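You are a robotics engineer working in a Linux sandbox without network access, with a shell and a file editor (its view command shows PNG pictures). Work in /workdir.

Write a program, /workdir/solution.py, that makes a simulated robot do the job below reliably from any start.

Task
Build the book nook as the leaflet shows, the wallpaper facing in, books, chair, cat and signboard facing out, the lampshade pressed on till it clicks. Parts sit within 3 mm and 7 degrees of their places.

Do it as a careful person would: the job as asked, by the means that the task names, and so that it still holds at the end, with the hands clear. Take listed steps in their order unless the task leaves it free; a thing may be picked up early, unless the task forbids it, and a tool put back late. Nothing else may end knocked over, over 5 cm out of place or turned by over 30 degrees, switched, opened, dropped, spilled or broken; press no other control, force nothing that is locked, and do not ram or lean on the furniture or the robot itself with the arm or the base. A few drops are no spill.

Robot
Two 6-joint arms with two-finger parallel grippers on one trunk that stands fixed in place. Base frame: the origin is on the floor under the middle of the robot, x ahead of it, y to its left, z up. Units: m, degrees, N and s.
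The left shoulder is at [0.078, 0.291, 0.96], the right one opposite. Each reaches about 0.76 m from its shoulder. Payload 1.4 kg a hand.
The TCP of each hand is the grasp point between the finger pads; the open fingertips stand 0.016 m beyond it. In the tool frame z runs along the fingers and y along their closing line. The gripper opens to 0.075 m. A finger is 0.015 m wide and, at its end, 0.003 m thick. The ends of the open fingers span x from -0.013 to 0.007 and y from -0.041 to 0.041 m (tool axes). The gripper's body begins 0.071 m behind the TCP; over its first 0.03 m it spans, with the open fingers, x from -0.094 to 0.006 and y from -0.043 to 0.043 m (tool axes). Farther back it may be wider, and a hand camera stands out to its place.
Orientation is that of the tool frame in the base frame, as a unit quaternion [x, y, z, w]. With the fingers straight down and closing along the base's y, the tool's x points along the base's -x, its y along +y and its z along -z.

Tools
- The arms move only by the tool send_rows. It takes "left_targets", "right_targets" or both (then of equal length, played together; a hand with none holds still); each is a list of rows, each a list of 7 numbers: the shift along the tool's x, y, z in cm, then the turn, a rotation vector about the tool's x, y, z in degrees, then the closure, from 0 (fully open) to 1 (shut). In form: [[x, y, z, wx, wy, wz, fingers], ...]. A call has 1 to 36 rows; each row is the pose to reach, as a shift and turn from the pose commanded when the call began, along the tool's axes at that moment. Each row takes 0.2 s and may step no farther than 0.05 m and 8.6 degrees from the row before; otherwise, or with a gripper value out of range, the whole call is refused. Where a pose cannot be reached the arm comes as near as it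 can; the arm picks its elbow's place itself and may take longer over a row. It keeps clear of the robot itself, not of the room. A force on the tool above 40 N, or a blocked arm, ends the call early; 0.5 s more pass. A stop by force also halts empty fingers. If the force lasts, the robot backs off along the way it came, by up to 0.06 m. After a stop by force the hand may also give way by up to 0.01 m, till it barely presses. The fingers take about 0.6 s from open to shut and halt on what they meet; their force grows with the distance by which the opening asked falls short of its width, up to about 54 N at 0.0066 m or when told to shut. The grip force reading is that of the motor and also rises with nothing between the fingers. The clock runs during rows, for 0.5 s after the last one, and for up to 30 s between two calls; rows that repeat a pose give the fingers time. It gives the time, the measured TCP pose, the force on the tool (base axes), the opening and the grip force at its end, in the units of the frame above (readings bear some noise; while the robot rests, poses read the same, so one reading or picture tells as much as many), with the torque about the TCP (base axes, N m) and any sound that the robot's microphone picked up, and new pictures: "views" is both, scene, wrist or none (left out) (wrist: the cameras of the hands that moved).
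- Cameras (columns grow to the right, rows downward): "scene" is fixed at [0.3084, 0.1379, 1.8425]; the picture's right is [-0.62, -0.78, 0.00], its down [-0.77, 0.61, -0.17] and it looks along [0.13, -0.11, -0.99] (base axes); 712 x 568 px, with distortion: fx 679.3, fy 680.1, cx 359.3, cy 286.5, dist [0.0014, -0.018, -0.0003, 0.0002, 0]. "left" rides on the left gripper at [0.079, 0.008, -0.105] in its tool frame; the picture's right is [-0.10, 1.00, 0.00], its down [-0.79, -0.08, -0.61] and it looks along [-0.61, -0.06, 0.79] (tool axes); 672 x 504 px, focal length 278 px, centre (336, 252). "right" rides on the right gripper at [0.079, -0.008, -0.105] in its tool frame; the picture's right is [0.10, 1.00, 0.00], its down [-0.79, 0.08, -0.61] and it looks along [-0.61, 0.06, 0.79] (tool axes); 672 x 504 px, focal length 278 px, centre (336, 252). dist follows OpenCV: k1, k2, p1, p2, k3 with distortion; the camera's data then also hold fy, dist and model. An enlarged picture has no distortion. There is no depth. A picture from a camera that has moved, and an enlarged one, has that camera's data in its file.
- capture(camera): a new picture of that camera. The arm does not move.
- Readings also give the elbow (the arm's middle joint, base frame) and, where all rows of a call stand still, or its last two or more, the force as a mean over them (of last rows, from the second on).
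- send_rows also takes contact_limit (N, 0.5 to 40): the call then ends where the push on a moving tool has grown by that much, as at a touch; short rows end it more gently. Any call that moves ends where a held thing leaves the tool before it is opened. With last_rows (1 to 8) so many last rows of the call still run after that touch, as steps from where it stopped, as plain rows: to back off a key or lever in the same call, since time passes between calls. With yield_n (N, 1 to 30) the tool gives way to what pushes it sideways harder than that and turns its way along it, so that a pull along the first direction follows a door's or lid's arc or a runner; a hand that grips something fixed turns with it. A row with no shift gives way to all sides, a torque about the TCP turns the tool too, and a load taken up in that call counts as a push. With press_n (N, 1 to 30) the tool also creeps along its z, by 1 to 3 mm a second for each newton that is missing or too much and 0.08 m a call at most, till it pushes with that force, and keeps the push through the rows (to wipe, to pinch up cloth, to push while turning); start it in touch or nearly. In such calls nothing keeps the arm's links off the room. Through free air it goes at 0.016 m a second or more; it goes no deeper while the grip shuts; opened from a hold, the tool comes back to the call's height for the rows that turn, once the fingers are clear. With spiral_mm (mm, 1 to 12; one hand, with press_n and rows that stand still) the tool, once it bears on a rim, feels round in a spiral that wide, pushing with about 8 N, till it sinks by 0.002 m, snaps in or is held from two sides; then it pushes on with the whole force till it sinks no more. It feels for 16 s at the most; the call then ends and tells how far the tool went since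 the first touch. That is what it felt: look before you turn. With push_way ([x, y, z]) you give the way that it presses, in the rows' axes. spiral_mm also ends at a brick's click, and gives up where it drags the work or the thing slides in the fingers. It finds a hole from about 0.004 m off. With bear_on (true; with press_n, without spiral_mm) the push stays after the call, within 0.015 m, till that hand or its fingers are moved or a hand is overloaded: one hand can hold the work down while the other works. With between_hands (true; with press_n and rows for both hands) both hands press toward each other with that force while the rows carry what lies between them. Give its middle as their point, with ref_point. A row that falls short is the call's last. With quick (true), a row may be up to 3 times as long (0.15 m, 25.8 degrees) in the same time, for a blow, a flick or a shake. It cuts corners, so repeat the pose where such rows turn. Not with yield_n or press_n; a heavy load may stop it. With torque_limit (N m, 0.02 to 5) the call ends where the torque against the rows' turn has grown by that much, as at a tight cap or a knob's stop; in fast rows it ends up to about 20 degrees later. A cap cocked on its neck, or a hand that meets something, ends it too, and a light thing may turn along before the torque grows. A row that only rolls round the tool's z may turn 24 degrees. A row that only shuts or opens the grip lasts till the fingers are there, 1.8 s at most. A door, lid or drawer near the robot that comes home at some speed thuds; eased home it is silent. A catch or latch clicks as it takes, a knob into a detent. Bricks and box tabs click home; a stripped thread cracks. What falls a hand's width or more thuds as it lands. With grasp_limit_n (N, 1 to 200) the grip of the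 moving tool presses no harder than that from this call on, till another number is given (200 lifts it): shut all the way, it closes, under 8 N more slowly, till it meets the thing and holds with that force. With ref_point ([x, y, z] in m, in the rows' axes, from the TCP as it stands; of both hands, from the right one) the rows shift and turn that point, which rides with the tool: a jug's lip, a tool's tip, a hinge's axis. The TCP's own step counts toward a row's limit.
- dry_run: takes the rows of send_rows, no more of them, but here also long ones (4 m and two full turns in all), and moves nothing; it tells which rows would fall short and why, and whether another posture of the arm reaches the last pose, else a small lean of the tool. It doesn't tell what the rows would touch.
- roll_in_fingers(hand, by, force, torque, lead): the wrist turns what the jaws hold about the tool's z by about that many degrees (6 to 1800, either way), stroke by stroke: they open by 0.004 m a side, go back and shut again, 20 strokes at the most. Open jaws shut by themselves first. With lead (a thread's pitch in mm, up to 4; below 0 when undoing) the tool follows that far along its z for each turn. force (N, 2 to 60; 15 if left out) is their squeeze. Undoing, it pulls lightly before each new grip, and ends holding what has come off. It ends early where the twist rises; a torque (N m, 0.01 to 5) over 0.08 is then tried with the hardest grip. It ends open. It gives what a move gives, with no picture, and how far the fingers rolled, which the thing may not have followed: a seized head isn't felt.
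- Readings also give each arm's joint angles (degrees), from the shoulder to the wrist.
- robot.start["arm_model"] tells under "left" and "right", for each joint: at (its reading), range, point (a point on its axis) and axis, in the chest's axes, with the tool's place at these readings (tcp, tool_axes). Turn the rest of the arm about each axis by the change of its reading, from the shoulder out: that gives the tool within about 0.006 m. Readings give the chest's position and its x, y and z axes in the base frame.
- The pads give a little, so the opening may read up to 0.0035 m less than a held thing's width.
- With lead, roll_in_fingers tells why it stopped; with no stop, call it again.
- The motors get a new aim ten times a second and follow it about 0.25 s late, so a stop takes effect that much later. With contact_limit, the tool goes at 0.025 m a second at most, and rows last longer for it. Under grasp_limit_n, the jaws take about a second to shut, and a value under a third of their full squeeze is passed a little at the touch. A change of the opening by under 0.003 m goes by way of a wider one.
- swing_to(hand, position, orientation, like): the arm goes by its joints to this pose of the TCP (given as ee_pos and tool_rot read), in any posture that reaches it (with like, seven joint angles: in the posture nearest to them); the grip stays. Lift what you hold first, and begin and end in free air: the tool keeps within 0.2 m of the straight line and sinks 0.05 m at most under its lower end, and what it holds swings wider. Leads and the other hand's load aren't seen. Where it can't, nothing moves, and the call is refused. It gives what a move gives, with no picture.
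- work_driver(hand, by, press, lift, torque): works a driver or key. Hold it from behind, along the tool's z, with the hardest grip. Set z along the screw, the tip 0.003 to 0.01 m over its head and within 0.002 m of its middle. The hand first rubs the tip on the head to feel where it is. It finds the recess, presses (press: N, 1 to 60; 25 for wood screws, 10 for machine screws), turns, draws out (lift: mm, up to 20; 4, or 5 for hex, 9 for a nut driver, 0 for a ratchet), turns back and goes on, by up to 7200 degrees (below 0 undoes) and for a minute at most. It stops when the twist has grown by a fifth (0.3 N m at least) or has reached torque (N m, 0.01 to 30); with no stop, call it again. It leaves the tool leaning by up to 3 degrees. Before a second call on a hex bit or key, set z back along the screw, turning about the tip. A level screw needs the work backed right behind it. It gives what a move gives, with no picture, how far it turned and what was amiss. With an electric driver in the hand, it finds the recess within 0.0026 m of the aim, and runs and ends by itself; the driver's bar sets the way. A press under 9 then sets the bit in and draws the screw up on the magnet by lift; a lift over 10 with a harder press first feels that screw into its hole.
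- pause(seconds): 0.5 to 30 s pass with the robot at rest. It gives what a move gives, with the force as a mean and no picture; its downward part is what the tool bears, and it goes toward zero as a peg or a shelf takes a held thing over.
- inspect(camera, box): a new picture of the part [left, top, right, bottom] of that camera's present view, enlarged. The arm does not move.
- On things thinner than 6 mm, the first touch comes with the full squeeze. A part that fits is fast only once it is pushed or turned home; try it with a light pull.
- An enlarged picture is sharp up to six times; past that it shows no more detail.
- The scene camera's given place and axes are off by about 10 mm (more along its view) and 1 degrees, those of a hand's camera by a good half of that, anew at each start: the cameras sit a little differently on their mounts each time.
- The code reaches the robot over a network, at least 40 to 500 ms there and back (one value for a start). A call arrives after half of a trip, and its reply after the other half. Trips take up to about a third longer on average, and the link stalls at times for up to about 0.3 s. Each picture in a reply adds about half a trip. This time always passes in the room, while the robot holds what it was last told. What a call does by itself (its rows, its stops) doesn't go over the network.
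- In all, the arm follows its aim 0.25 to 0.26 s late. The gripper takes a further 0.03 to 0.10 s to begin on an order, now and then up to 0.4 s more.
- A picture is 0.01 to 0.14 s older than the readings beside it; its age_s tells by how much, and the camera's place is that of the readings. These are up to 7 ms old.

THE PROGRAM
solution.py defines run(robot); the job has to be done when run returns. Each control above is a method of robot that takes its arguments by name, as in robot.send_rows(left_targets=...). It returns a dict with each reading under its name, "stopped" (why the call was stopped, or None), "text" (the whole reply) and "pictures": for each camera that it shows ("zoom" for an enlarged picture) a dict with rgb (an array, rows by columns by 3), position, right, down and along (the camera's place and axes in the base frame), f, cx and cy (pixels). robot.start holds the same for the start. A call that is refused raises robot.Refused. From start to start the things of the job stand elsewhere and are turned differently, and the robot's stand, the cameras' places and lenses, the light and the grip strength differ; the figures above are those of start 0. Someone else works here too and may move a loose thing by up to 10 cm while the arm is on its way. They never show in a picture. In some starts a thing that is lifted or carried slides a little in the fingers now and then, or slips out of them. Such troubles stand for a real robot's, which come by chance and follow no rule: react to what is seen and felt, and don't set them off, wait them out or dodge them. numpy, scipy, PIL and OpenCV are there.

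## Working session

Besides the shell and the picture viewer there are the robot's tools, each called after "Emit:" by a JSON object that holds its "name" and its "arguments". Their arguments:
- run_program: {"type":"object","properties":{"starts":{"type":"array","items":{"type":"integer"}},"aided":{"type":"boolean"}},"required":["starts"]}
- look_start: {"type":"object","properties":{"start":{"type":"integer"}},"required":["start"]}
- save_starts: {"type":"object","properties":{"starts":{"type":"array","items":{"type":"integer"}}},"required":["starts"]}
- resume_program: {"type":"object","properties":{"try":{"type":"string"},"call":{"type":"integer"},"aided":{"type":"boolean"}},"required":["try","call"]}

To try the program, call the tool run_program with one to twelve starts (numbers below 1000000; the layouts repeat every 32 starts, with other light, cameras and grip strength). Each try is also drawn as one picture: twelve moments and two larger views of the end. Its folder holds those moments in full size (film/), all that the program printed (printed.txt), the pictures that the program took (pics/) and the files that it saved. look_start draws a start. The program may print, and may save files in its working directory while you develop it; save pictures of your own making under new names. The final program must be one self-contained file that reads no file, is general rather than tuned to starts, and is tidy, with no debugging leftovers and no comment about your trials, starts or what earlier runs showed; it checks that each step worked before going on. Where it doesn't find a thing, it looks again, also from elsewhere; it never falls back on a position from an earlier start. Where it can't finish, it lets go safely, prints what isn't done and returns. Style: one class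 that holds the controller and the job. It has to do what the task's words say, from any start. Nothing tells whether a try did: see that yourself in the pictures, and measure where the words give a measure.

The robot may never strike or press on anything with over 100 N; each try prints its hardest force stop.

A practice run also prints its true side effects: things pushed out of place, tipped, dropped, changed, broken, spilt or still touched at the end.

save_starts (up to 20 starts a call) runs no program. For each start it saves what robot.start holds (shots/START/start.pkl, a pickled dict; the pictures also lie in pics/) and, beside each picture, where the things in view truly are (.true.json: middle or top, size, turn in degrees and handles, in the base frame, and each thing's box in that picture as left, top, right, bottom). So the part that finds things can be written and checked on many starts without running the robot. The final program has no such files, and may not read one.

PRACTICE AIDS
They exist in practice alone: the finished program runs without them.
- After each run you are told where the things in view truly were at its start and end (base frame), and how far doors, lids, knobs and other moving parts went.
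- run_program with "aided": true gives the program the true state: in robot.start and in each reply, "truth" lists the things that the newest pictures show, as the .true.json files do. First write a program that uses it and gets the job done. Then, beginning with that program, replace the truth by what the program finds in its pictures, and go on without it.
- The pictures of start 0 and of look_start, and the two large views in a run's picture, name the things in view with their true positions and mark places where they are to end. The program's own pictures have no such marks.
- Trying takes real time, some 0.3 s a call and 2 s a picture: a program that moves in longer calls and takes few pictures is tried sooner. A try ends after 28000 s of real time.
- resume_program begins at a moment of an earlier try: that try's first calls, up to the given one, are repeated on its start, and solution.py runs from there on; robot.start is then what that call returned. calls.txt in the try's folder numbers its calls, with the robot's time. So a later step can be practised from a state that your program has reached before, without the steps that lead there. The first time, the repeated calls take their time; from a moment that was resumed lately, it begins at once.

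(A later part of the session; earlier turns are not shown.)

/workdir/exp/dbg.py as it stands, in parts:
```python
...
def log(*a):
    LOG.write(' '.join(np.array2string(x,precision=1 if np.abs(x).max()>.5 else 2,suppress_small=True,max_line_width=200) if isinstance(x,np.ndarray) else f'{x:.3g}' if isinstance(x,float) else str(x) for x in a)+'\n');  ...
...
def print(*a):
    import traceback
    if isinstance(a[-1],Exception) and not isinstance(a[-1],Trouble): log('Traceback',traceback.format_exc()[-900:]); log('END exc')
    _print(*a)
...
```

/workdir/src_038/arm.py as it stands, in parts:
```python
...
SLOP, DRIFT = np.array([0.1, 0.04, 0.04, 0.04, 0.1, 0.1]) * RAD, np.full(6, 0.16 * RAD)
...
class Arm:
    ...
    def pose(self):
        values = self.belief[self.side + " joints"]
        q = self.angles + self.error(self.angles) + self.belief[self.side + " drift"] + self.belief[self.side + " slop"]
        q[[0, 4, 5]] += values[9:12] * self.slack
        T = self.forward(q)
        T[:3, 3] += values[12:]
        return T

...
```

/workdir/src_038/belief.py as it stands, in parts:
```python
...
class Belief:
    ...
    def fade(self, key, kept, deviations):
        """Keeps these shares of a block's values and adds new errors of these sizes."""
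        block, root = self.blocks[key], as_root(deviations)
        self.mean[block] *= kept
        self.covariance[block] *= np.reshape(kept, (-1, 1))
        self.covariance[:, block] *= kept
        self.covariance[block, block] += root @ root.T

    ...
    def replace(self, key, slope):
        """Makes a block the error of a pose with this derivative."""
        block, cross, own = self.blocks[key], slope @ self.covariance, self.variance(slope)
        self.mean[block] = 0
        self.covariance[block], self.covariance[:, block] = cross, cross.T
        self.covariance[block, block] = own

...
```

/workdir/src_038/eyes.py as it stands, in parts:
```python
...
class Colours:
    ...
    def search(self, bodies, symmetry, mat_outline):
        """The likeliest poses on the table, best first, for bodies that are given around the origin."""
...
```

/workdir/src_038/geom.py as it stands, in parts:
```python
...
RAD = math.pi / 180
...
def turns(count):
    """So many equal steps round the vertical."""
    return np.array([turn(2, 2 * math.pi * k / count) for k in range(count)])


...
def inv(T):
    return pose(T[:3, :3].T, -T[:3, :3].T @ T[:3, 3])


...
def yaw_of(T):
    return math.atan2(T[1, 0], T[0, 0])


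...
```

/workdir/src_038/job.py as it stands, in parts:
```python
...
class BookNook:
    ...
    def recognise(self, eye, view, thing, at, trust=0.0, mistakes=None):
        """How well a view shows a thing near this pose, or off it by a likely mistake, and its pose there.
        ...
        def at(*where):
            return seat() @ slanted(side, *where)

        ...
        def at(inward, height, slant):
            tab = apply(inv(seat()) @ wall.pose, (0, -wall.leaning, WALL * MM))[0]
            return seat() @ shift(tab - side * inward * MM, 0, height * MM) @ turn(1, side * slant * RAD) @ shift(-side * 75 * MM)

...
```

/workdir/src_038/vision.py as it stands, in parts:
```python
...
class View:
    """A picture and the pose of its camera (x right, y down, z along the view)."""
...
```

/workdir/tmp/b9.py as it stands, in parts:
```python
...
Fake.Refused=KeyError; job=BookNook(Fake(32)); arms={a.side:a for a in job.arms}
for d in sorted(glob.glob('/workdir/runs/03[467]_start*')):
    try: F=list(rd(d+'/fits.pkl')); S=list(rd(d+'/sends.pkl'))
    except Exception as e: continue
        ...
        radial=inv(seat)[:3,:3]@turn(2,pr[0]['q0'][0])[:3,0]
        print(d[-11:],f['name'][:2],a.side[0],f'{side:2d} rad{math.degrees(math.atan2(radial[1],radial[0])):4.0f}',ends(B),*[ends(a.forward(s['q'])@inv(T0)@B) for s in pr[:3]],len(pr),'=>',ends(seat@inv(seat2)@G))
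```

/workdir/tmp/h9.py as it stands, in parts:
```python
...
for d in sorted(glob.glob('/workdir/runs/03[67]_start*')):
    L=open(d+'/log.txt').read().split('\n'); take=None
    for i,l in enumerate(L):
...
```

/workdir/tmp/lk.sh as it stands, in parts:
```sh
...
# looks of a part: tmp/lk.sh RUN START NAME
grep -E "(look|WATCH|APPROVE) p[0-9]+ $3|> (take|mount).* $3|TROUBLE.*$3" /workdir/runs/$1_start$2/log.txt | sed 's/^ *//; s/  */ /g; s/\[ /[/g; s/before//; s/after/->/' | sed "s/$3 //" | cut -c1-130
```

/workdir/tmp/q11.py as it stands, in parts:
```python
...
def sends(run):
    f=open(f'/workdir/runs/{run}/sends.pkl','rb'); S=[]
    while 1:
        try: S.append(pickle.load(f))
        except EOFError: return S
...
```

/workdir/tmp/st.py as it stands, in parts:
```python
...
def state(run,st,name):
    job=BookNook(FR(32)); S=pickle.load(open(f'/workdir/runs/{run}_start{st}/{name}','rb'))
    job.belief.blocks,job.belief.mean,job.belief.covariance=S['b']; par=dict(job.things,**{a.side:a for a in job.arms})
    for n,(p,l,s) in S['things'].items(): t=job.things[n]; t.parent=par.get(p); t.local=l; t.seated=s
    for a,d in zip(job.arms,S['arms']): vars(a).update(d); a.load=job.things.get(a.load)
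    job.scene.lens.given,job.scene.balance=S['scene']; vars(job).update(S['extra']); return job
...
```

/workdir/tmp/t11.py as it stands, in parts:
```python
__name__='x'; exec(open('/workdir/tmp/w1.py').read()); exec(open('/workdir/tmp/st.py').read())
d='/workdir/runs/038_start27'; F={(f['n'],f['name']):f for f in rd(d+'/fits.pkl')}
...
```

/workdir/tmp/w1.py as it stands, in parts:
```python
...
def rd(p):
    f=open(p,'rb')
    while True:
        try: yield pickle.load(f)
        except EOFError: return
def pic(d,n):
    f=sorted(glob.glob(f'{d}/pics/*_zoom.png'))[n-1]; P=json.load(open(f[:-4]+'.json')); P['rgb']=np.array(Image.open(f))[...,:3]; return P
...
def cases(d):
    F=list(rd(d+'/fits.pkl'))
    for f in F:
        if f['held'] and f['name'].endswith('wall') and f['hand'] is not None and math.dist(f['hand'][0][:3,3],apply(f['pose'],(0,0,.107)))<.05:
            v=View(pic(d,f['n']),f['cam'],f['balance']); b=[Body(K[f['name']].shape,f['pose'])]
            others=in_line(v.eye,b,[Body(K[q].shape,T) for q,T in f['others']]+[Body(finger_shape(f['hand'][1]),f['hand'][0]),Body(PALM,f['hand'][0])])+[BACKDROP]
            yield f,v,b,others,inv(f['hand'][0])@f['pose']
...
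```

```bash
cd /workdir && sed -i "s/03\[467\]_start/038_start/; s/for s in pr\[:3\]/for s in pr[:7]/" tmp/b9.py && python3 tmp/b9.py 2>&1 | cut -c1-330
```

```text
038_start21 ba l -1 rad 108 (-301.0,-48.3,-115.6|101.6,-115.4) (-299.2,-47.8,-136.7|102.1,-137.1) ( 44.6,-132.4,-122.3|  6.0,-126.3) ( 40.5,-156.3,-123.1|-17.7,-123.5) ( 34.1,-191.7,-124.5|-53.3,-122.5) ( 31.6,-196.3,-125.1|-57.9,-122.2) (-503.9,-58.1,-137.6|-62.7,-84.5) (-45.0,-64.6,-84.9|-63.4,-80.1) 42 => (-286.3, 18.4,-111.9
038_start21 ba l  1 rad  57 ( -3.5,  0.3,13.6|  1.4,25.5) ( -3.2,  1.5, 9.0|  0.8,18.2) (  1.9,  2.0, 8.1|  2.5,17.3) (  5.3,  2.3, 7.3|  2.5,17.6) (  3.2,  1.5, 1.5|  1.2, 8.4) ( -1.0,  0.9, 0.2|  0.8,-0.4) 5 => (  0.0, -0.1,-0.1|  0.5, 0.6)
038_start21 fr l -1 rad  56 ( -2.0,  0.0,14.4| -0.4,23.4) ( -2.6,  0.3, 7.4|  0.2,17.3) (  1.6, -0.8, 7.2| -0.5,15.0) (  2.4, -0.8, 7.3| -0.5,15.5) (  8.1, -0.7, 6.9| -1.6,17.0) (  4.4,  0.0, 4.5| -0.2,12.0) (  3.9,  1.4,-0.7|  0.9, 1.9) 6 => (  4.7,  2.0,-0.2|  1.6, 1.2)
038_start21 fr l -1 rad  57 ( -4.0,  0.3,14.9|  1.2,22.2) ( -2.8,  0.5, 8.1|  0.1,18.3) (  1.2, -0.4, 7.4| -0.0,15.2) (  2.5, -1.1, 7.3| -0.7,15.3) (  9.3,  0.8, 5.9|  0.2,18.2) (  2.4, -0.7,-0.6| -0.8, 5.3) (  1.1, -0.1,-0.5| -0.3,-0.3) 6 => (  0.8,  0.5, 0.8|  0.3, 1.4)
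038_start22 ba r -1 rad 130 ( -9.1, -1.1,12.8| -1.6,24.1) (-10.3,  0.1, 8.1| -0.1,17.4) (  1.8,  1.8, 7.9|  1.6,16.6) (  8.2,  2.0, 3.5|  1.1,14.5) (  4.1,  0.6, 0.7|  0.5, 8.1) ( -0.6, -0.8, 0.0| -0.9, 0.5) 5 => ( -0.4, -0.7, 0.8| -0.7, 0.7)
038_start22 fr l -1 rad  45 ( -3.1, -0.2,13.6|  0.5,22.1) ( -2.6, -0.2, 7.8| -0.9,17.9) (  4.0, -2.2, 4.8| -2.9,13.6) (  3.3, -2.1,-0.2| -2.6, 7.1) (  0.5, -1.2,-0.1| -1.2,-0.3) 4 => (  0.1, -0.2,-0.8| -0.7, 0.9)
038_start23 ba l  1 rad 131 (496.0,-242.8,-116.4|-123.2,-115.6) (495.5,-243.1,-135.5|-123.9,-135.4) (125.5,-73.4,-122.8|-39.1,-121.0) (119.3,-101.2,-121.1|-33.2,-121.3) (108.7,-130.4,-119.7|-28.8,-122.4) ( 94.4,-157.2,-118.5|-30.6,-123.6) ( 77.1,-174.7,-118.5|-31.2,-124.6) ( 60.5,-188.8,-118.7|-39.0,-123.7) 43 => (176.8,382.6,-1
038_start23 ba l  1 rad -22 ( -4.3,  0.2,11.7|  0.1,24.4) ( -5.7, -0.3, 8.1|  0.0,16.9) (  0.7, -0.7, 7.9| -0.7,16.1) (  1.9, -0.3, 7.4| -0.6,16.1) (  9.2,  0.9, 5.0|  0.9,17.7) (  2.9,  0.8, 0.6|  0.7, 8.5) ( -0.1,  0.4, 3.2|  0.3, 2.9) 6 => (  0.5, -0.1, 1.6| -0.8, 6.3)
038_start23 ba l -1 rad -25 (-10.3, -0.5,14.0| -0.2,21.1) ( -9.1,  0.5, 3.5|  0.9,14.4) (  3.5,  1.5, 1.5|  2.0,10.8) (  2.1,  1.2,-1.6|  2.0, 4.7) (  1.9,  0.4,-1.4|  0.9,-0.2) 4 => (  1.7,  0.4,-1.0|  0.2, 0.9)
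038_start23 fr l -1 rad -35 ( -2.5,  0.3,14.4| -0.3,22.5) ( -1.1,  1.2, 4.0|  1.2,14.8) (  3.6,  3.4, 0.6|  3.1, 9.3) (  2.9,  3.1,-0.1|  3.3, 7.1) ( -0.7,  0.6,-0.3|  0.7,-0.9) 4 => ( -0.3,  0.7, 0.5|  0.5,-0.1)
038_start24 ba l -1 rad 112 (-359.0, 13.7,-115.8|-115.9,-115.5) (-357.6, 14.4,-135.7|-115.3,-135.9) (-580.5, 22.4,-97.7|-100.5,-140.2) (-579.5, -6.8,-95.5|-123.9,-141.5) (-577.5,-44.9,-94.0|-155.2,-142.3) (-575.2,-80.1,-93.2|-183.1,-143.2) (-631.8,-122.4,-89.0|-91.3,-129.4) (123.4,-88.7,-47.6|-116.7,-107.4) 40 => (-337.2,188.9,-
038_start24 ba l -1 rad  45 ( -2.3,  1.1,13.8|  0.2,22.9) ( -2.4,  1.2, 7.1|  0.6,17.5) (  2.0, -0.7, 6.7| -0.9,15.8) (  7.8, -0.8, 3.1| -1.8,14.6) (  4.6, -0.9,-0.7| -1.8, 7.1) (  0.6,  0.9,-0.5| -0.4,-0.1) 5 => (  1.3,  0.8,-0.2| -0.3, 0.1)
038_start24 fr r -1 rad 134 ( -2.2,  0.8,10.1|  0.4,22.7) ( -4.6,  0.4, 8.2|  0.7,17.8) (  4.2,  1.7, 5.9|  1.6,16.0) (  3.1,  1.7, 0.4|  1.6, 8.0) ( -0.4,  0.9,-1.1|  0.4,-1.3) 4 => ( -0.6,  0.3,-0.4|  0.1,-0.5)
038_start25 ba r  1 rad -80 (437.6,-235.6,-115.5|-86.8,-114.6) (437.3,-233.7,-138.0|-85.0,-137.1) ( 31.0, -0.5,-108.3| -3.5,-110.7) ( 85.8, 69.9,-95.1|-74.8,-55.5) ( 30.7, -3.0,-31.3| -4.0,-54.8) ( 31.1, -2.6,-35.5| -4.0,-58.7) ( 46.8,-35.8,-14.1| 37.5,-37.5) (-50.0,-33.5,-66.3| 38.1,-106.1) 34 => (441.9,-236.1,-110.8|-87.1,-111
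038_start25 ba r  1 rad -28 ( -3.6,  1.3,12.0|  0.6,24.1) ( -4.7,  1.1, 9.1|  0.7,18.3) (  0.3,  0.4, 8.3| -0.5,16.6) (  7.1,  0.0, 5.4| -0.3,16.7) (  2.1, -0.1, 1.1| -0.6, 8.8) (  0.6,  0.6, 3.0|  0.9, 3.4) 5 => (  2.0, -0.8, 0.7|  0.3, 8.4)
038_start25 ba r -1 rad -31 ( -3.2,  0.6,13.4|  1.3,20.8) ( -3.2,  2.4, 8.1|  2.1,17.9) (  5.4,  4.1, 7.7|  4.6,18.4) (  5.1,  3.3, 7.1|  4.2,16.2) (  0.4,  1.3, 6.7|  1.6, 7.6) 4 => (  0.8,  0.6, 8.2|  0.6, 8.3)
038_start25 ba r -1 rad -31 ( -7.4,  0.4,14.6|  0.8,22.1) ( -7.7,  1.2, 7.6|  1.3,17.4) (  0.2,  3.5, 7.3|  2.9,15.0) (  7.6,  2.9, 7.7|  3.8,18.6) (  2.4,  3.0, 0.1|  3.7, 6.3) (  0.6,  0.8, 0.2|  1.5,-0.3) 5 => (  1.1, -0.3,-0.1| -0.0,-0.0)
038_start25 fr l -1 rad-114 ( -2.5, -1.3,12.4| -0.7,24.1) ( -3.3, -0.1, 6.8|  0.3,16.9) (  4.9, -0.8, 4.3| -0.8,14.2) (  3.8, -0.5,-0.8| -0.5, 6.6) (  0.6,  0.8,-0.7|  1.2,-0.8) 4 => (  0.7,  1.2,-2.9|  0.3,-0.1)
038_start26 ba r  1 rad  97 (-278.9,-117.1,-115.1| 32.5,-114.8) (-276.5,-119.8,-137.5| 29.8,-138.2) (-486.0,-111.7,-114.2| 25.9,-129.8) (-493.7,-141.0,-114.5| -3.4,-129.1) (-503.0,-171.4,-116.0|-33.4,-128.2) ( 42.5,-47.3,-126.9|-50.4,-83.2) ( 40.0,-48.4,-96.0|-49.9,-53.7) ( 55.2,-45.8,-93.3|-50.4,-2.7) 40 => (-261.4,-54.2,-112.2
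038_start26 ba r  1 rad 134 ( -3.4, -0.4,12.3| -0.7,20.9) ( -2.9,  0.0, 7.8| -0.4,17.6) (  2.7, -3.6, 5.8| -3.9,14.3) (  4.5, -3.1, 5.7| -3.6,15.1) (  2.3, -3.6,-0.4| -4.3, 5.6) (  0.5, -2.4,-0.1| -2.4, 0.0) 5 => (  0.4, -0.7, 0.3| -1.0, 0.6)
038_start26 fr r -1 rad 147 ( -1.3, -0.5, 9.9| -0.5,23.4) ( -4.6,  1.3, 8.7|  1.2,18.4) (  1.7,  3.4, 7.8|  3.1,16.8) ( 10.5,  2.6, 5.7|  1.6,18.8) (  5.1,  2.7, 0.9|  2.5, 9.7) (  1.3,  1.0,-1.4|  1.2,-0.7) 5 => (  0.9, -0.5, 0.2| -0.6, 1.0)
038_start28 ba l  1 rad 116 (421.6,-106.7,-114.5| 16.3,-114.2) (419.4,-107.5,-136.0| 15.8,-136.6) ( 54.5,-93.9,-121.4| 35.7,-119.8) ( 53.2,-124.9,-121.1| 19.8,-118.8) ( 55.8,-150.7,-123.5| -0.8,-117.7) ( 56.1,-181.2,-124.0|-36.0,-116.6) ( 58.3,-205.0,-123.8|-74.2,-115.8) ( 59.2,-222.1,-124.0|-115.0,-114.0) 56 => (160.2,-460.8,-1
038_start28 ba l -1 rad 145 ( -3.7, -0.5,11.4| -0.1,24.2) ( -5.4,  0.1, 7.9|  0.6,17.5) (  0.6,  1.6, 7.9|  1.7,15.9) (  8.7,  1.5, 4.9|  0.8,16.6) (  6.2,  1.3, 0.7|  0.6,10.3) ( -2.4,  1.1, 4.2|  0.2, 2.5) 5 => ( -1.7,  0.6, 0.9|  0.2,10.1)
038_start28 ba l -1 rad 144 ( -5.6, -0.4,11.0| -0.0,23.5) ( -7.6,  0.2, 8.2|  0.5,18.6) (  0.9,  1.8, 7.7|  2.1,15.7) ( 10.6,  0.7, 0.8|  0.3,13.5) (  6.5,  0.5, 0.5|  0.2, 9.8) ( -1.2,  0.8, 4.2|  0.2, 3.3) ( -7.7,  0.5, 2.5|  1.5,-2.0) 6 => ( -8.3,  1.0, 0.4|  2.6, 2.9)
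038_start28 ba l -1 rad 144 (-11.2, -1.1, 9.8| -0.8,22.4) ( -8.3,  0.2, 2.8| -0.4,15.3) (  4.0,  1.1, 1.4|  0.8,11.8) (  3.7,  1.8, 1.0|  1.2, 8.9) ( -1.6,  1.7, 4.3|  0.9, 2.6) 4 => ( -1.7,  1.3, 0.1|  1.0, 8.3)
038_start28 ba l  1 rad 137 (-10.1, -2.2,13.6| -2.4,23.4) ( -5.1, -2.1, 7.6| -2.8,18.9) (  4.2, -2.6, 7.2| -2.9,16.2) (  5.2, -2.1, 6.8| -2.5,15.9) (  6.3,  0.6, 6.3|  0.3,10.2) (  5.9,  1.5, 6.4|  1.3,10.9) (  8.4,  2.3, 6.1|  2.0,11.0) 6 => (  9.4,  2.9, 8.4|  2.5, 7.6)
038_start28 ba l -1 rad 141 (-10.0,  2.1,10.6|  1.8,23.7) ( -4.9,  1.9, 0.1|  1.0,13.3) (  5.4,  2.5, 0.1|  2.0,11.5) (  1.1,  2.6,-0.6|  2.8, 6.0) (  0.3,  3.7,-0.9|  2.8,-1.2) 4 => (  0.2,  1.6,-0.1|  1.8, 0.9)
038_start28 fr l -1 rad 159 ( -3.6, -1.2,11.9| -0.9,24.5) ( -3.5,  0.5, 8.1|  0.4,17.4) (  3.5,  1.6, 5.5|  0.9,14.2) (  2.3,  1.6, 0.9|  1.3, 7.8) ( -3.4,  1.0,-0.7|  0.4,-2.9) 4 => ( -3.8,  0.4, 0.5| -0.1,-2.1)
038_start29 ba l -1 rad 118 ( -3.0, -1.1,11.5| -0.8,23.7) ( -2.8, -1.8, 5.7| -1.5,16.5) (  4.4,  0.2, 4.2|  0.1,14.0) (  3.7, -0.3, 2.5| -0.0,11.0) (  4.4,  0.1, 5.8| -0.5, 8.3) (  2.8,  0.1, 6.3|  0.5, 7.5) ( -6.7, -0.0, 1.7| -0.1,-3.1) 6 => ( -7.1, -1.1, 3.4| -0.5,-2.9)
038_start30 ba l -1 rad  90 (-344.4, 47.2,-115.7|197.2,-115.2) (-343.6, 45.9,-135.5|195.9,-136.2) ( 23.5,-67.9,-131.1|-34.2,-110.6) (  8.0,-99.7,-130.8|-76.8,-107.9) (-15.7,-133.6,-132.3|-120.9,-107.6) (-38.7,-168.1,-132.4|-166.2,-106.7) (-457.6,171.2,-128.0|208.3,-90.6) (-23.2,-175.8,-119.1|-46.0,-48.3) 42 => (-315.3, 81.4,-111
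038_start30 ba l  1 rad  37 ( -2.6,  0.1,12.4| -0.7,24.2) (  1.0,  1.7, 2.0|  0.8,13.6) (  4.3,  2.1, 0.6|  2.1,11.3) (  3.3,  2.3, 0.3|  2.1, 7.7) (  0.6,  2.1,-0.9|  2.1,-1.5) 4 => (  1.0,  1.2, 0.0|  1.3,-0.2)
038_start30 fr l -1 rad  29 ( -4.7,  0.5,14.0|  0.2,21.2) ( -4.4, -0.1, 8.2| -0.4,17.3) (  0.5, -1.7, 7.8| -2.3,16.3) (  1.5, -1.6, 7.6| -1.9,16.1) (  6.1, -0.8, 6.9| -1.3,17.1) (  3.5, -1.5, 0.3| -2.1, 7.6) (  0.6,  0.1, 0.0| -0.4, 0.2) 6 => (  0.2,  0.9,-0.0| -0.1, 1.5)
038_start31 ba l  1 rad 107 (443.6,-112.3,-113.3| 37.6,-113.1) (442.8,-114.1,-136.7| 35.9,-137.5) (103.6,-130.6,-121.9|  7.8,-121.8) ( 79.3,-154.1,-120.8| -5.6,-120.3) ( 52.2,-174.7,-120.5|-25.9,-120.9) ( 28.2,-186.6,-120.8|-47.3,-121.3) (  6.3,-195.5,-121.5|-74.6,-120.9) (-11.1,-201.1,-121.6|-107.4,-120.4) 40 => ( 18.8,344.4,-1
038_start31 ba l  1 rad -26 ( -2.7, -0.4,11.4| -0.8,23.8) (  0.8,  1.2, 2.3|  1.6,14.8) (  4.1, -1.8, 2.0| -1.7,12.3) (  3.0, -1.4, 1.2| -1.0, 9.4) (  0.5, -0.5,-0.7| -0.1,-1.1) 4 => ( -0.2,  1.4, 0.2|  1.0,-0.5)
038_start31 fr l -1 rad -37 ( -4.0, -1.5,13.8| -1.2,21.8) ( -2.1,  1.5, 7.6|  1.6,17.8) ( -0.3,  1.4, 6.3|  1.0,14.4) (  6.1,  2.1, 4.4|  2.9,14.0) (  3.7,  1.9,-0.3|  2.1, 6.6) ( -0.3,  1.2,-0.7|  1.6,-1.1) 5 => (  0.3,  0.2, 0.3|  1.1, 0.8)
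```

```bash
cd /workdir && sed -n 1,110p src/arm.py | cut -c1-140; cat tmp/ed.py
```

```text
# ---------------------------------------------------------------- the arms

SHOULDER, UPPER, FOREARM, FOREARM_RISE, WRIST = 0.02, 0.264, 0.245, 0.06, 0.0737
HAND = np.array([0.044, 0, 0.1666])
OPEN = 0.075
STIFFNESS = np.array([80, 80, 80, 10, 10, 10])
SLOP, DRIFT = np.array([0.1, 0.04, 0.04, 0.04, 0.1, 0.1]) * RAD, np.full(6, 0.16 * RAD)
ROW = np.array([100, 100, 100, 1 / RAD, 1 / RAD, 1 / RAD])


def eased(count):
    """Shares of a way that begins and ends slowly."""
    shares = np.arange(1, count + 1) / count
    return shares - 0.45 * np.sin(2 * math.pi * shares) / (2 * math.pi)


def lasting(steps):
    """The shares of two errors of the joints that outlast these steps: one goes with the posture, one with any move."""
    most = np.abs(steps).max(-1, keepdims=True) * np.ones(6)
    return np.exp(-(most / (25 * RAD)) ** 2), np.exp(-np.abs(steps) / (2 * RAD) - np.minimum(0.1, most / (2 * RAD)))


def finger_shape(gap):
    """The two fingers as the hand's camera sees them, in the tool frame."""
    levels = [(16, -5.6, -0.4, 2.2), (-9.5, -27.3, 0.2, 6.9), (-42, -59.6, 2.9, 20.2)]
    rings = [np.array([(x, gap / MM / 2 + y, z) for x in (back, 6.5) for y in ys]) for z, back, *ys in levels]
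    shape = Shape([Solid(np.r_[a, b] * (1, side, 1), BLACK) for side in (-1, 1) for a, b in zip(rings, rings[1:])])
    real = shape.edges[:, :2, 2].max(1) - np.minimum(shape.edges[:, :2, 2].min(1), 0) > 5 * MM
    shape.edges, shape.crease = shape.edges[real], np.zeros(real.sum(), bool)
    return shape


PALM = Shape([box((-97, 8), (-66, 66), (-88, -43), BLACK, False),
              lathe([(30, -197), (30, -88)], UNKNOWN, (-44, 0), 8, False),
              box((-125, -15), (-30, 30), (-197, -137), UNKNOWN, False)])


class Arm:
    """What is known of an arm: its kinematics, its readings, the pose it was told and the pose it is believed to have."""

    def __init__(self, start, side, belief):
        self.side, self.belief = side, belief
        left = side == "left"
        self.signs = np.array([-1, 1, 1, 1, -1, -1.0]) if left else np.ones(6)
        self.base = np.array([0.06, 0.3 if left else -0.3, 0.96])
        ends = np.array(start["arm_model"][side]["range"]).T
        self.limits = np.sort([self.own_angles(end) for end in ends], axis=0)
        self.keys = [side + " joints", side + " drift", side + " slop"]
        self.eye_keys = self.keys + [side + " eye"]
        self.forget()
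        self.angles = self.own_angles(start[side + "_joint angles"])
        self.slack, self.closure, self.load, self.held_gap = np.zeros(3), 0.0, None, 0.0
        self.pressing, self.adrift = None, False
        self.rest = self.choose_rest(np.array(start["pictures"]["scene"]["position"]))
        self.lag, self.friction = np.array([(0, -0.12, -0.13, 0.06, 0, 0), (0.29, 0.85, 0.55, 0.47, 0.47, 0.37)]) * RAD
        self.note(start)
        self.aim, self.lens, self.balance = self.forward(self.angles), View(start["pictures"][side]), None
        self.mount = inv(self.aim) @ self.lens.given

    def forget(self):
        """Back to what is known beforehand of the joints' offsets, sag and backlash and of the camera's mount."""
        self.belief.reset(self.side + " joints", np.r_[np.full(6, 2 * RAD), np.full(3, 0.03), np.full(3, 0.15 * RAD),
                                                       np.full(3, 0.5 * MM)])
        self.belief.reset(self.side + " drift", DRIFT)
        self.belief.reset(self.side + " slop", SLOP)
        self.belief.reset(self.side + " eye", spread(6, 6, 0.6, 0.6))

    def own_angles(self, reading):
        return (np.array(reading)[[0, 1, 3, 4, 5, 6]] - (0, 0, 0, 0, 90, 0)) * RAD * self.signs

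    def forward(self, q):
        pitches = np.cumsum(q[1:4])
        s, c = np.sin(pitches), np.cos(pitches)
        out = SHOULDER + UPPER * s[0] + FOREARM * s[1] - FOREARM_RISE * c[1] + WRIST * s[2]
        up = UPPER * c[0] + FOREARM * c[1] + FOREARM_RISE * s[1] + WRIST * c[2]
        T = turn(2, q[0]) @ turn(1, pitches[2]) @ turn(0, q[4]) @ turn(2, q[5])
        T[:3, 3] = self.base + (out * math.cos(q[0]), out * math.sin(q[0]), up) + T[:3, :3] @ HAND
        return T

    def links(self, q):
        """The arm from the shoulder to the hand, roughly."""
        pitches = np.cumsum(q[1:4])[[0, 1, 1, 2]] - (0, math.pi / 2, 0, 0)
        steps = np.c_[np.sin(pitches), np.zeros(4), np.cos(pitches)] * np.c_[[UPPER, FOREARM_RISE, FOREARM, WRIST]]
        joints = np.cumsum(np.r_[[(SHOULDER, 0, 0)], steps], axis=0) / MM
        cube = np.array(list(itertools.product((-45, 45), repeat=3)))
        solids = [Solid(np.r_[a + cube, b + cube], UNKNOWN, False) for a, b in itertools.pairwise(joints)]
        return Body(Shape(solids), upright(*self.base, q[0]))

    def choose_rest(self, eye):
        """The hand's state beside the robot at which the arm hides least of the table from this eye, and keeps off it."""
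        table = np.stack(np.meshgrid(np.arange(0.28, 0.73, 0.02), np.arange(-0.4, 0.51, 0.02), TABLE_Z), -1).reshape(-1, 3)
        options, nearest = [], np.inf
        for degrees in (60, 75, 94, 110, 125, 140):
            azimuth = math.copysign(degrees * RAD, self.base[1])
            state = np.r_[self.base + (0.235 * math.cos(azimuth), 0.235 * math.sin(azimuth), 0.06), azimuth, 0.05]
            tool = poses_of(state)
            q, joints, _ = self.solve(tool)
            hidden = np.isfinite(cast(eye, unit(table - eye), [self.links(q), Body(PALM, tool)])[0]).mean()
            nearest = min(nearest, np.linalg.norm(apply(tool, PALM.points) - eye, axis=1).min())
            options.append((hidden + abs(degrees - 94) / 4000 + (nearest < 0.12) + (joints < 6 * RAD), state))
        return min(options, key=lambda option: option[0])[1]

    def solve(self, poses):
        """Joint angles for one or many poses, and the room that is left: to the joints' ends and to full stretch."""
        R = poses[..., :3, :3]
        wrist = poses[..., :3, 3] - R @ HAND - self.base
        azimuth = np.arctan2(wrist[..., 1], wrist[..., 0])
        c, s = np.cos(azimuth)[..., None], np.sin(azimuth)[..., None]
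def sub(path,a,b,cnt=1):
    path='/workdir/'+path; s=open(path).read(); assert s.count(a)>=1,(path,a); open(path,'w').write(s.replace(a,b) if cnt==0 else s.replace(a,b,cnt))
def between(path,a,b,new):
    path='/workdir/'+path; s=open(path).read(); i=s.index(a); j=s.index(b,i) if b else len(s); open(path,'w').write(s[:i]+new+s[j:])
J,A,R,K,Y,V,B='src/job.py','src/arm.py','src/room.py','src/kit.py','src/eyes.py','src/vision.py','src/belief.py'
```

```bash
cd /workdir && cat > tmp/t12.py <<'E'
__name__='x'; exec(open('/workdir/tmp/w1.py').read()); exec(open('/workdir/tmp/st.py').read())
import multiprocessing as mp, os
def cases(d):
    L=open(d+'/log.txt').read().split('\n'); out=[]
    for i,l in enumerate(L):
        m=re.search(r'> (examine teapot|take \w+ teapot).* c(\d+) ',l)
        if m:
            for k in L[i+1:i+6]:
                f=re.search(r'fit p(\d+) (\w) teapot',k)
                if f: out.append((m[1].split()[0],int(m[2]),int(f[1]),f[2])); break
    return out
def one(d):
    run,st=d.split('/')[-1].split('_start'); res=[]
    try: F={(f['n'],f['name']):f for f in rd(d+'/fits.pkl')}; S=list(rd(d+'/sends.pkl'))
    except Exception: return res
    for what,c,n,side in cases(d):
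        if (n,'teapot') not in F or not os.path.exists(f'{d}/s{c:04d}.pkl'): continue
        f=F[n,'teapot']
        try: job=state(run,st,f's{c:04d}.pkl')
        except Exception as e: continue
        arm=job.arms['lr'.index(side)]; p=job.things['teapot']
        if p.parent: continue
        s=[s for s in S if s['side']==arm.side and s['call']<f['call']][-1]; arm.angles=s['q']; arm.gap=s['gap']
        job.belief.fade(arm.side+' drift',np.zeros(6),DRIFT); job.belief.fade(arm.side+' slop',np.zeros(6),SLOP)
        v=View(pic(d,n),arm.camera,f['balance']); at=p.pose
        def rec(at):
            ms=[job.recognise(arm,v,p,at,0,[m]) for m in turns(12)]
            b=max(ms,key=lambda e:e[0]); o=max([m[0] for m in ms if abs(yaw_of(inv(b[1])@m[1]))>25*RAD]); return b,o
        (m1,a1),o1=rec(at); (m2,a2),o2=rec(pose(at[:3,:3],a1[:3,3]))
        res.append(f'{run}/{st} {what:7} p{n} prior {yaw_of(at)/RAD:5.0f} | {m1:.2f} ({o1:.2f}) {yaw_of(a1)/RAD:5.0f} off {math.dist(a1[:3,3],at[:3,3])*1e3:.1f} | {m2:.2f} ({o2:.2f}) {yaw_of(a2)/RAD:5.0f}')
    return res
with mp.Pool(6) as P:
    for r in P.imap(one,sorted(glob.glob('/workdir/runs/03[78]_start*'))):
        for l in r: print(l,flush=True)
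E
nproc; OMP_NUM_THREADS=1 python3 -c "
import re
s=open('tmp/t12.py').read().replace(\"__name__='x'; \",'')
s=s.replace(\"exec(open('/workdir/tmp/w1.py').read())\",\"exec(open('/workdir/tmp/w1.py').read().split('if __name__')[0])\")
open('tmp/t12.py','w').write(s)"; OMP_NUM_THREADS=1 timeout 500 python3 tmp/t12.py
```

```text
2
037/14 examine p38 prior  -132 | 1.18 (1.02)  -132 off 0.8 | 1.18 (1.02)  -132
037/15 examine p42 prior   174 | 1.36 (1.25)    -6 off 3.6 | 1.35 (1.27)    -6
037/15 take    p148 prior    -7 | 0.25 (0.22)   162 off 1.3 | 0.24 (0.23)   158
037/19 examine p39 prior   125 | 1.36 (1.22)   126 off 4.0 | 1.37 (1.19)   126
037/19 take    p136 prior   126 | 1.45 (1.31)   126 off 3.3 | 1.46 (1.25)   126
037/19 take    p141 prior  -120 | 0.00 (0.00)  -120 off 0.0 | 0.00 (0.00)  -120
037/20 examine p78 prior    24 | 1.13 (0.95)    24 off 3.3 | 1.13 (0.96)    24
037/20 take    p200 prior    24 | 1.40 (1.34)    24 off 3.1 | 1.42 (1.32)    24
037/49 examine p41 prior   -47 | 1.33 (1.06)   -46 off 4.2 | 1.33 (1.12)   -46
037/49 take    p142 prior   -46 | 1.25 (1.11)   -48 off 1.4 | 1.22 (1.13)   -48
037/64 examine p38 prior   168 | 1.30 (1.18)   169 off 8.4 | 1.34 (1.20)   169
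037/64 take    p139 prior   168 | 1.31 (1.18)   169 off 3.6 | 1.30 (1.20)   169
037/68 examine p44 prior   121 | 1.26 (1.08)   122 off 1.7 | 1.27 (1.08)   122
037/68 take    p166 prior   122 | 1.24 (1.16)   121 off 4.6 | 1.25 (1.12)   121
037/70 examine p39 prior  -159 | 1.09 (1.05)  -161 off 8.3 | 1.34 (1.13)  -158
037/70 examine p147 prior  -159 | 1.49 (1.27)  -159 off 5.2 | 1.50 (1.27)  -159
037/70 take    p148 prior  -159 | 1.15 (1.05)  -159 off 5.0 | 1.16 (1.05)  -160
037/71 examine p39 prior   112 | 1.15 (0.90)   112 off 1.3 | 1.15 (0.91)   112
037/71 take    p135 prior   112 | 1.35 (1.24)   111 off 1.1 | 1.35 (1.24)   111
037/72 examine p38 prior  -113 | 1.28 (1.12)    67 off 6.1 | 1.33 (1.24)    67
037/72 take    p163 prior    67 | 1.38 (1.28)    69 off 2.7 | 1.40 (1.29)    69
037/72 take    p168 prior    61 | 0.00 (0.00)    61 off 0.0 | 0.00 (0.00)    61
037/75 examine p41 prior   124 | 1.34 (1.14)   -56 off 4.0 | 1.34 (1.13)   -57
037/75 take    p167 prior   -57 | 1.38 (1.20)   -56 off 0.7 | 1.37 (1.24)   -56
038/21 examine p85 prior   -91 | 1.05 (0.89)   -91 off 2.5 | 1.05 (0.90)   -91
038/21 take    p174 prior   -91 | 1.36 (1.27)   -92 off 3.0 | 1.40 (1.32)   -92
038/22 examine p40 prior  -116 | 1.12 (0.87)  -116 off 3.1 | 1.12 (0.97)  -116
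038/22 take    p136 prior  -116 | 1.21 (1.06)  -116 off 3.1 | 1.21 (1.05)  -116
038/23 examine p38 prior   -95 | 1.13 (1.12)   -88 off 6.4 | 1.25 (1.12)   -94
038/23 take    p138 prior   -94 | 1.04 (1.04)  -124 off 6.3 | 1.16 (0.99)   -94
038/24 examine p45 prior  -140 | 1.28 (1.06)  -140 off 0.8 | 1.28 (1.04)  -140
038/24 take    p144 prior  -140 | 1.44 (1.26)  -140 off 2.7 | 1.43 (1.23)  -141
038/25 examine p41 prior   -36 | 0.90 (0.71)   -37 off 5.0 | 0.91 (0.72)   -37
038/25 take    p135 prior   -37 | 0.80 (0.74)   -37 off 0.8 | 0.78 (0.77)   -37
038/26 examine p40 prior   -99 | 1.19 (1.00)   -99 off 3.8 | 1.16 (0.96)   -99
038/26 take    p134 prior   -99 | 1.46 (1.26)  -100 off 5.5 | 1.47 (1.27)  -100
038/27 examine p44 prior  -127 | 1.06 (1.02)  -121 off 6.9 | 1.26 (1.04)  -127
038/27 take    p150 prior   141 | 1.36 (1.12)  -128 off 1.9 | 1.37 (1.13)  -127
038/28 examine p38 prior   133 | 1.27 (1.11)   133 off 4.8 | 1.26 (1.10)   133
038/28 take    p130 prior   133 | 1.41 (1.28)   134 off 2.7 | 1.42 (1.29)   134
038/29 examine p42 prior   -70 | 1.31 (1.07)   -69 off 5.7 | 1.33 (1.10)   -69
038/29 take    p137 prior   -69 | 1.47 (1.34)   -69 off 2.7 | 1.48 (1.37)   -69
038/30 examine p45 prior  -122 | 0.74 (0.73)  -119 off 6.4 | 1.33 (1.12)  -122
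038/30 take    p132 prior  -122 | 1.44 (1.25)  -122 off 1.1 | 1.45 (1.25)  -122
038/31 examine p38 prior  -102 | 1.24 (1.16)   -95 off 8.2 | 1.36 (1.21)  -100
038/31 take    p132 prior  -100 | 1.44 (1.21)  -102 off 2.7 | 1.43 (1.22)  -102
```

```bash
cd /workdir && grep -H "left the hand" runs/03[0-8]_start*/log.txt | cut -c1-140; for r in 031 032 033 034 035 036 037 038; do echo -n "$r: "; for s in runs/${r}_start*; do echo -n "$(basename $s | cut -d_ -f2 | sed s/start//):$(grep -h '^END t' $s/log.txt | sed 's/.*rss[0-9]* //' | cut -c1-14) "; done; echo; done
```

```text
runs/037_start49/log.txt:!! TROUBLE the clock wall left the hand t944 c508 p199
031: 65:END t1190 c650 66:END t1200 c702 69:END t1807 c917 74:END t1198 c815 
032: 66:END t878 c437  69:END t1642 c837 74:END t1328 c716 
033: 66:END t1213 c652 67:END t1258 c618 69:END t1060 c510 
034: 12:END t450 c227  13:END t565 c254  66:END t1616 c786 
035: *: 
036: 14:['red shelf',  15:['picture wall 16:[] 17:[] 18:[] 19:['lampshade',  20:['lampshade',  21:['red shelf',  
037: 14:['armchair', ' 15:[] 19:[] 20:[] 21:['red shelf',  49:['clock wall', 64:[] 68:[] 70:[] 71:[] 72:[] 75:[] 
038: 21:[] 22:[] 23:[] 24:[] 25:[] 26:[] 27:['teapot', 'ra 28:[] 29:['back beam',  30:[] 31:[] grep: runs/035_start*/log.txt: No such file or directory
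```

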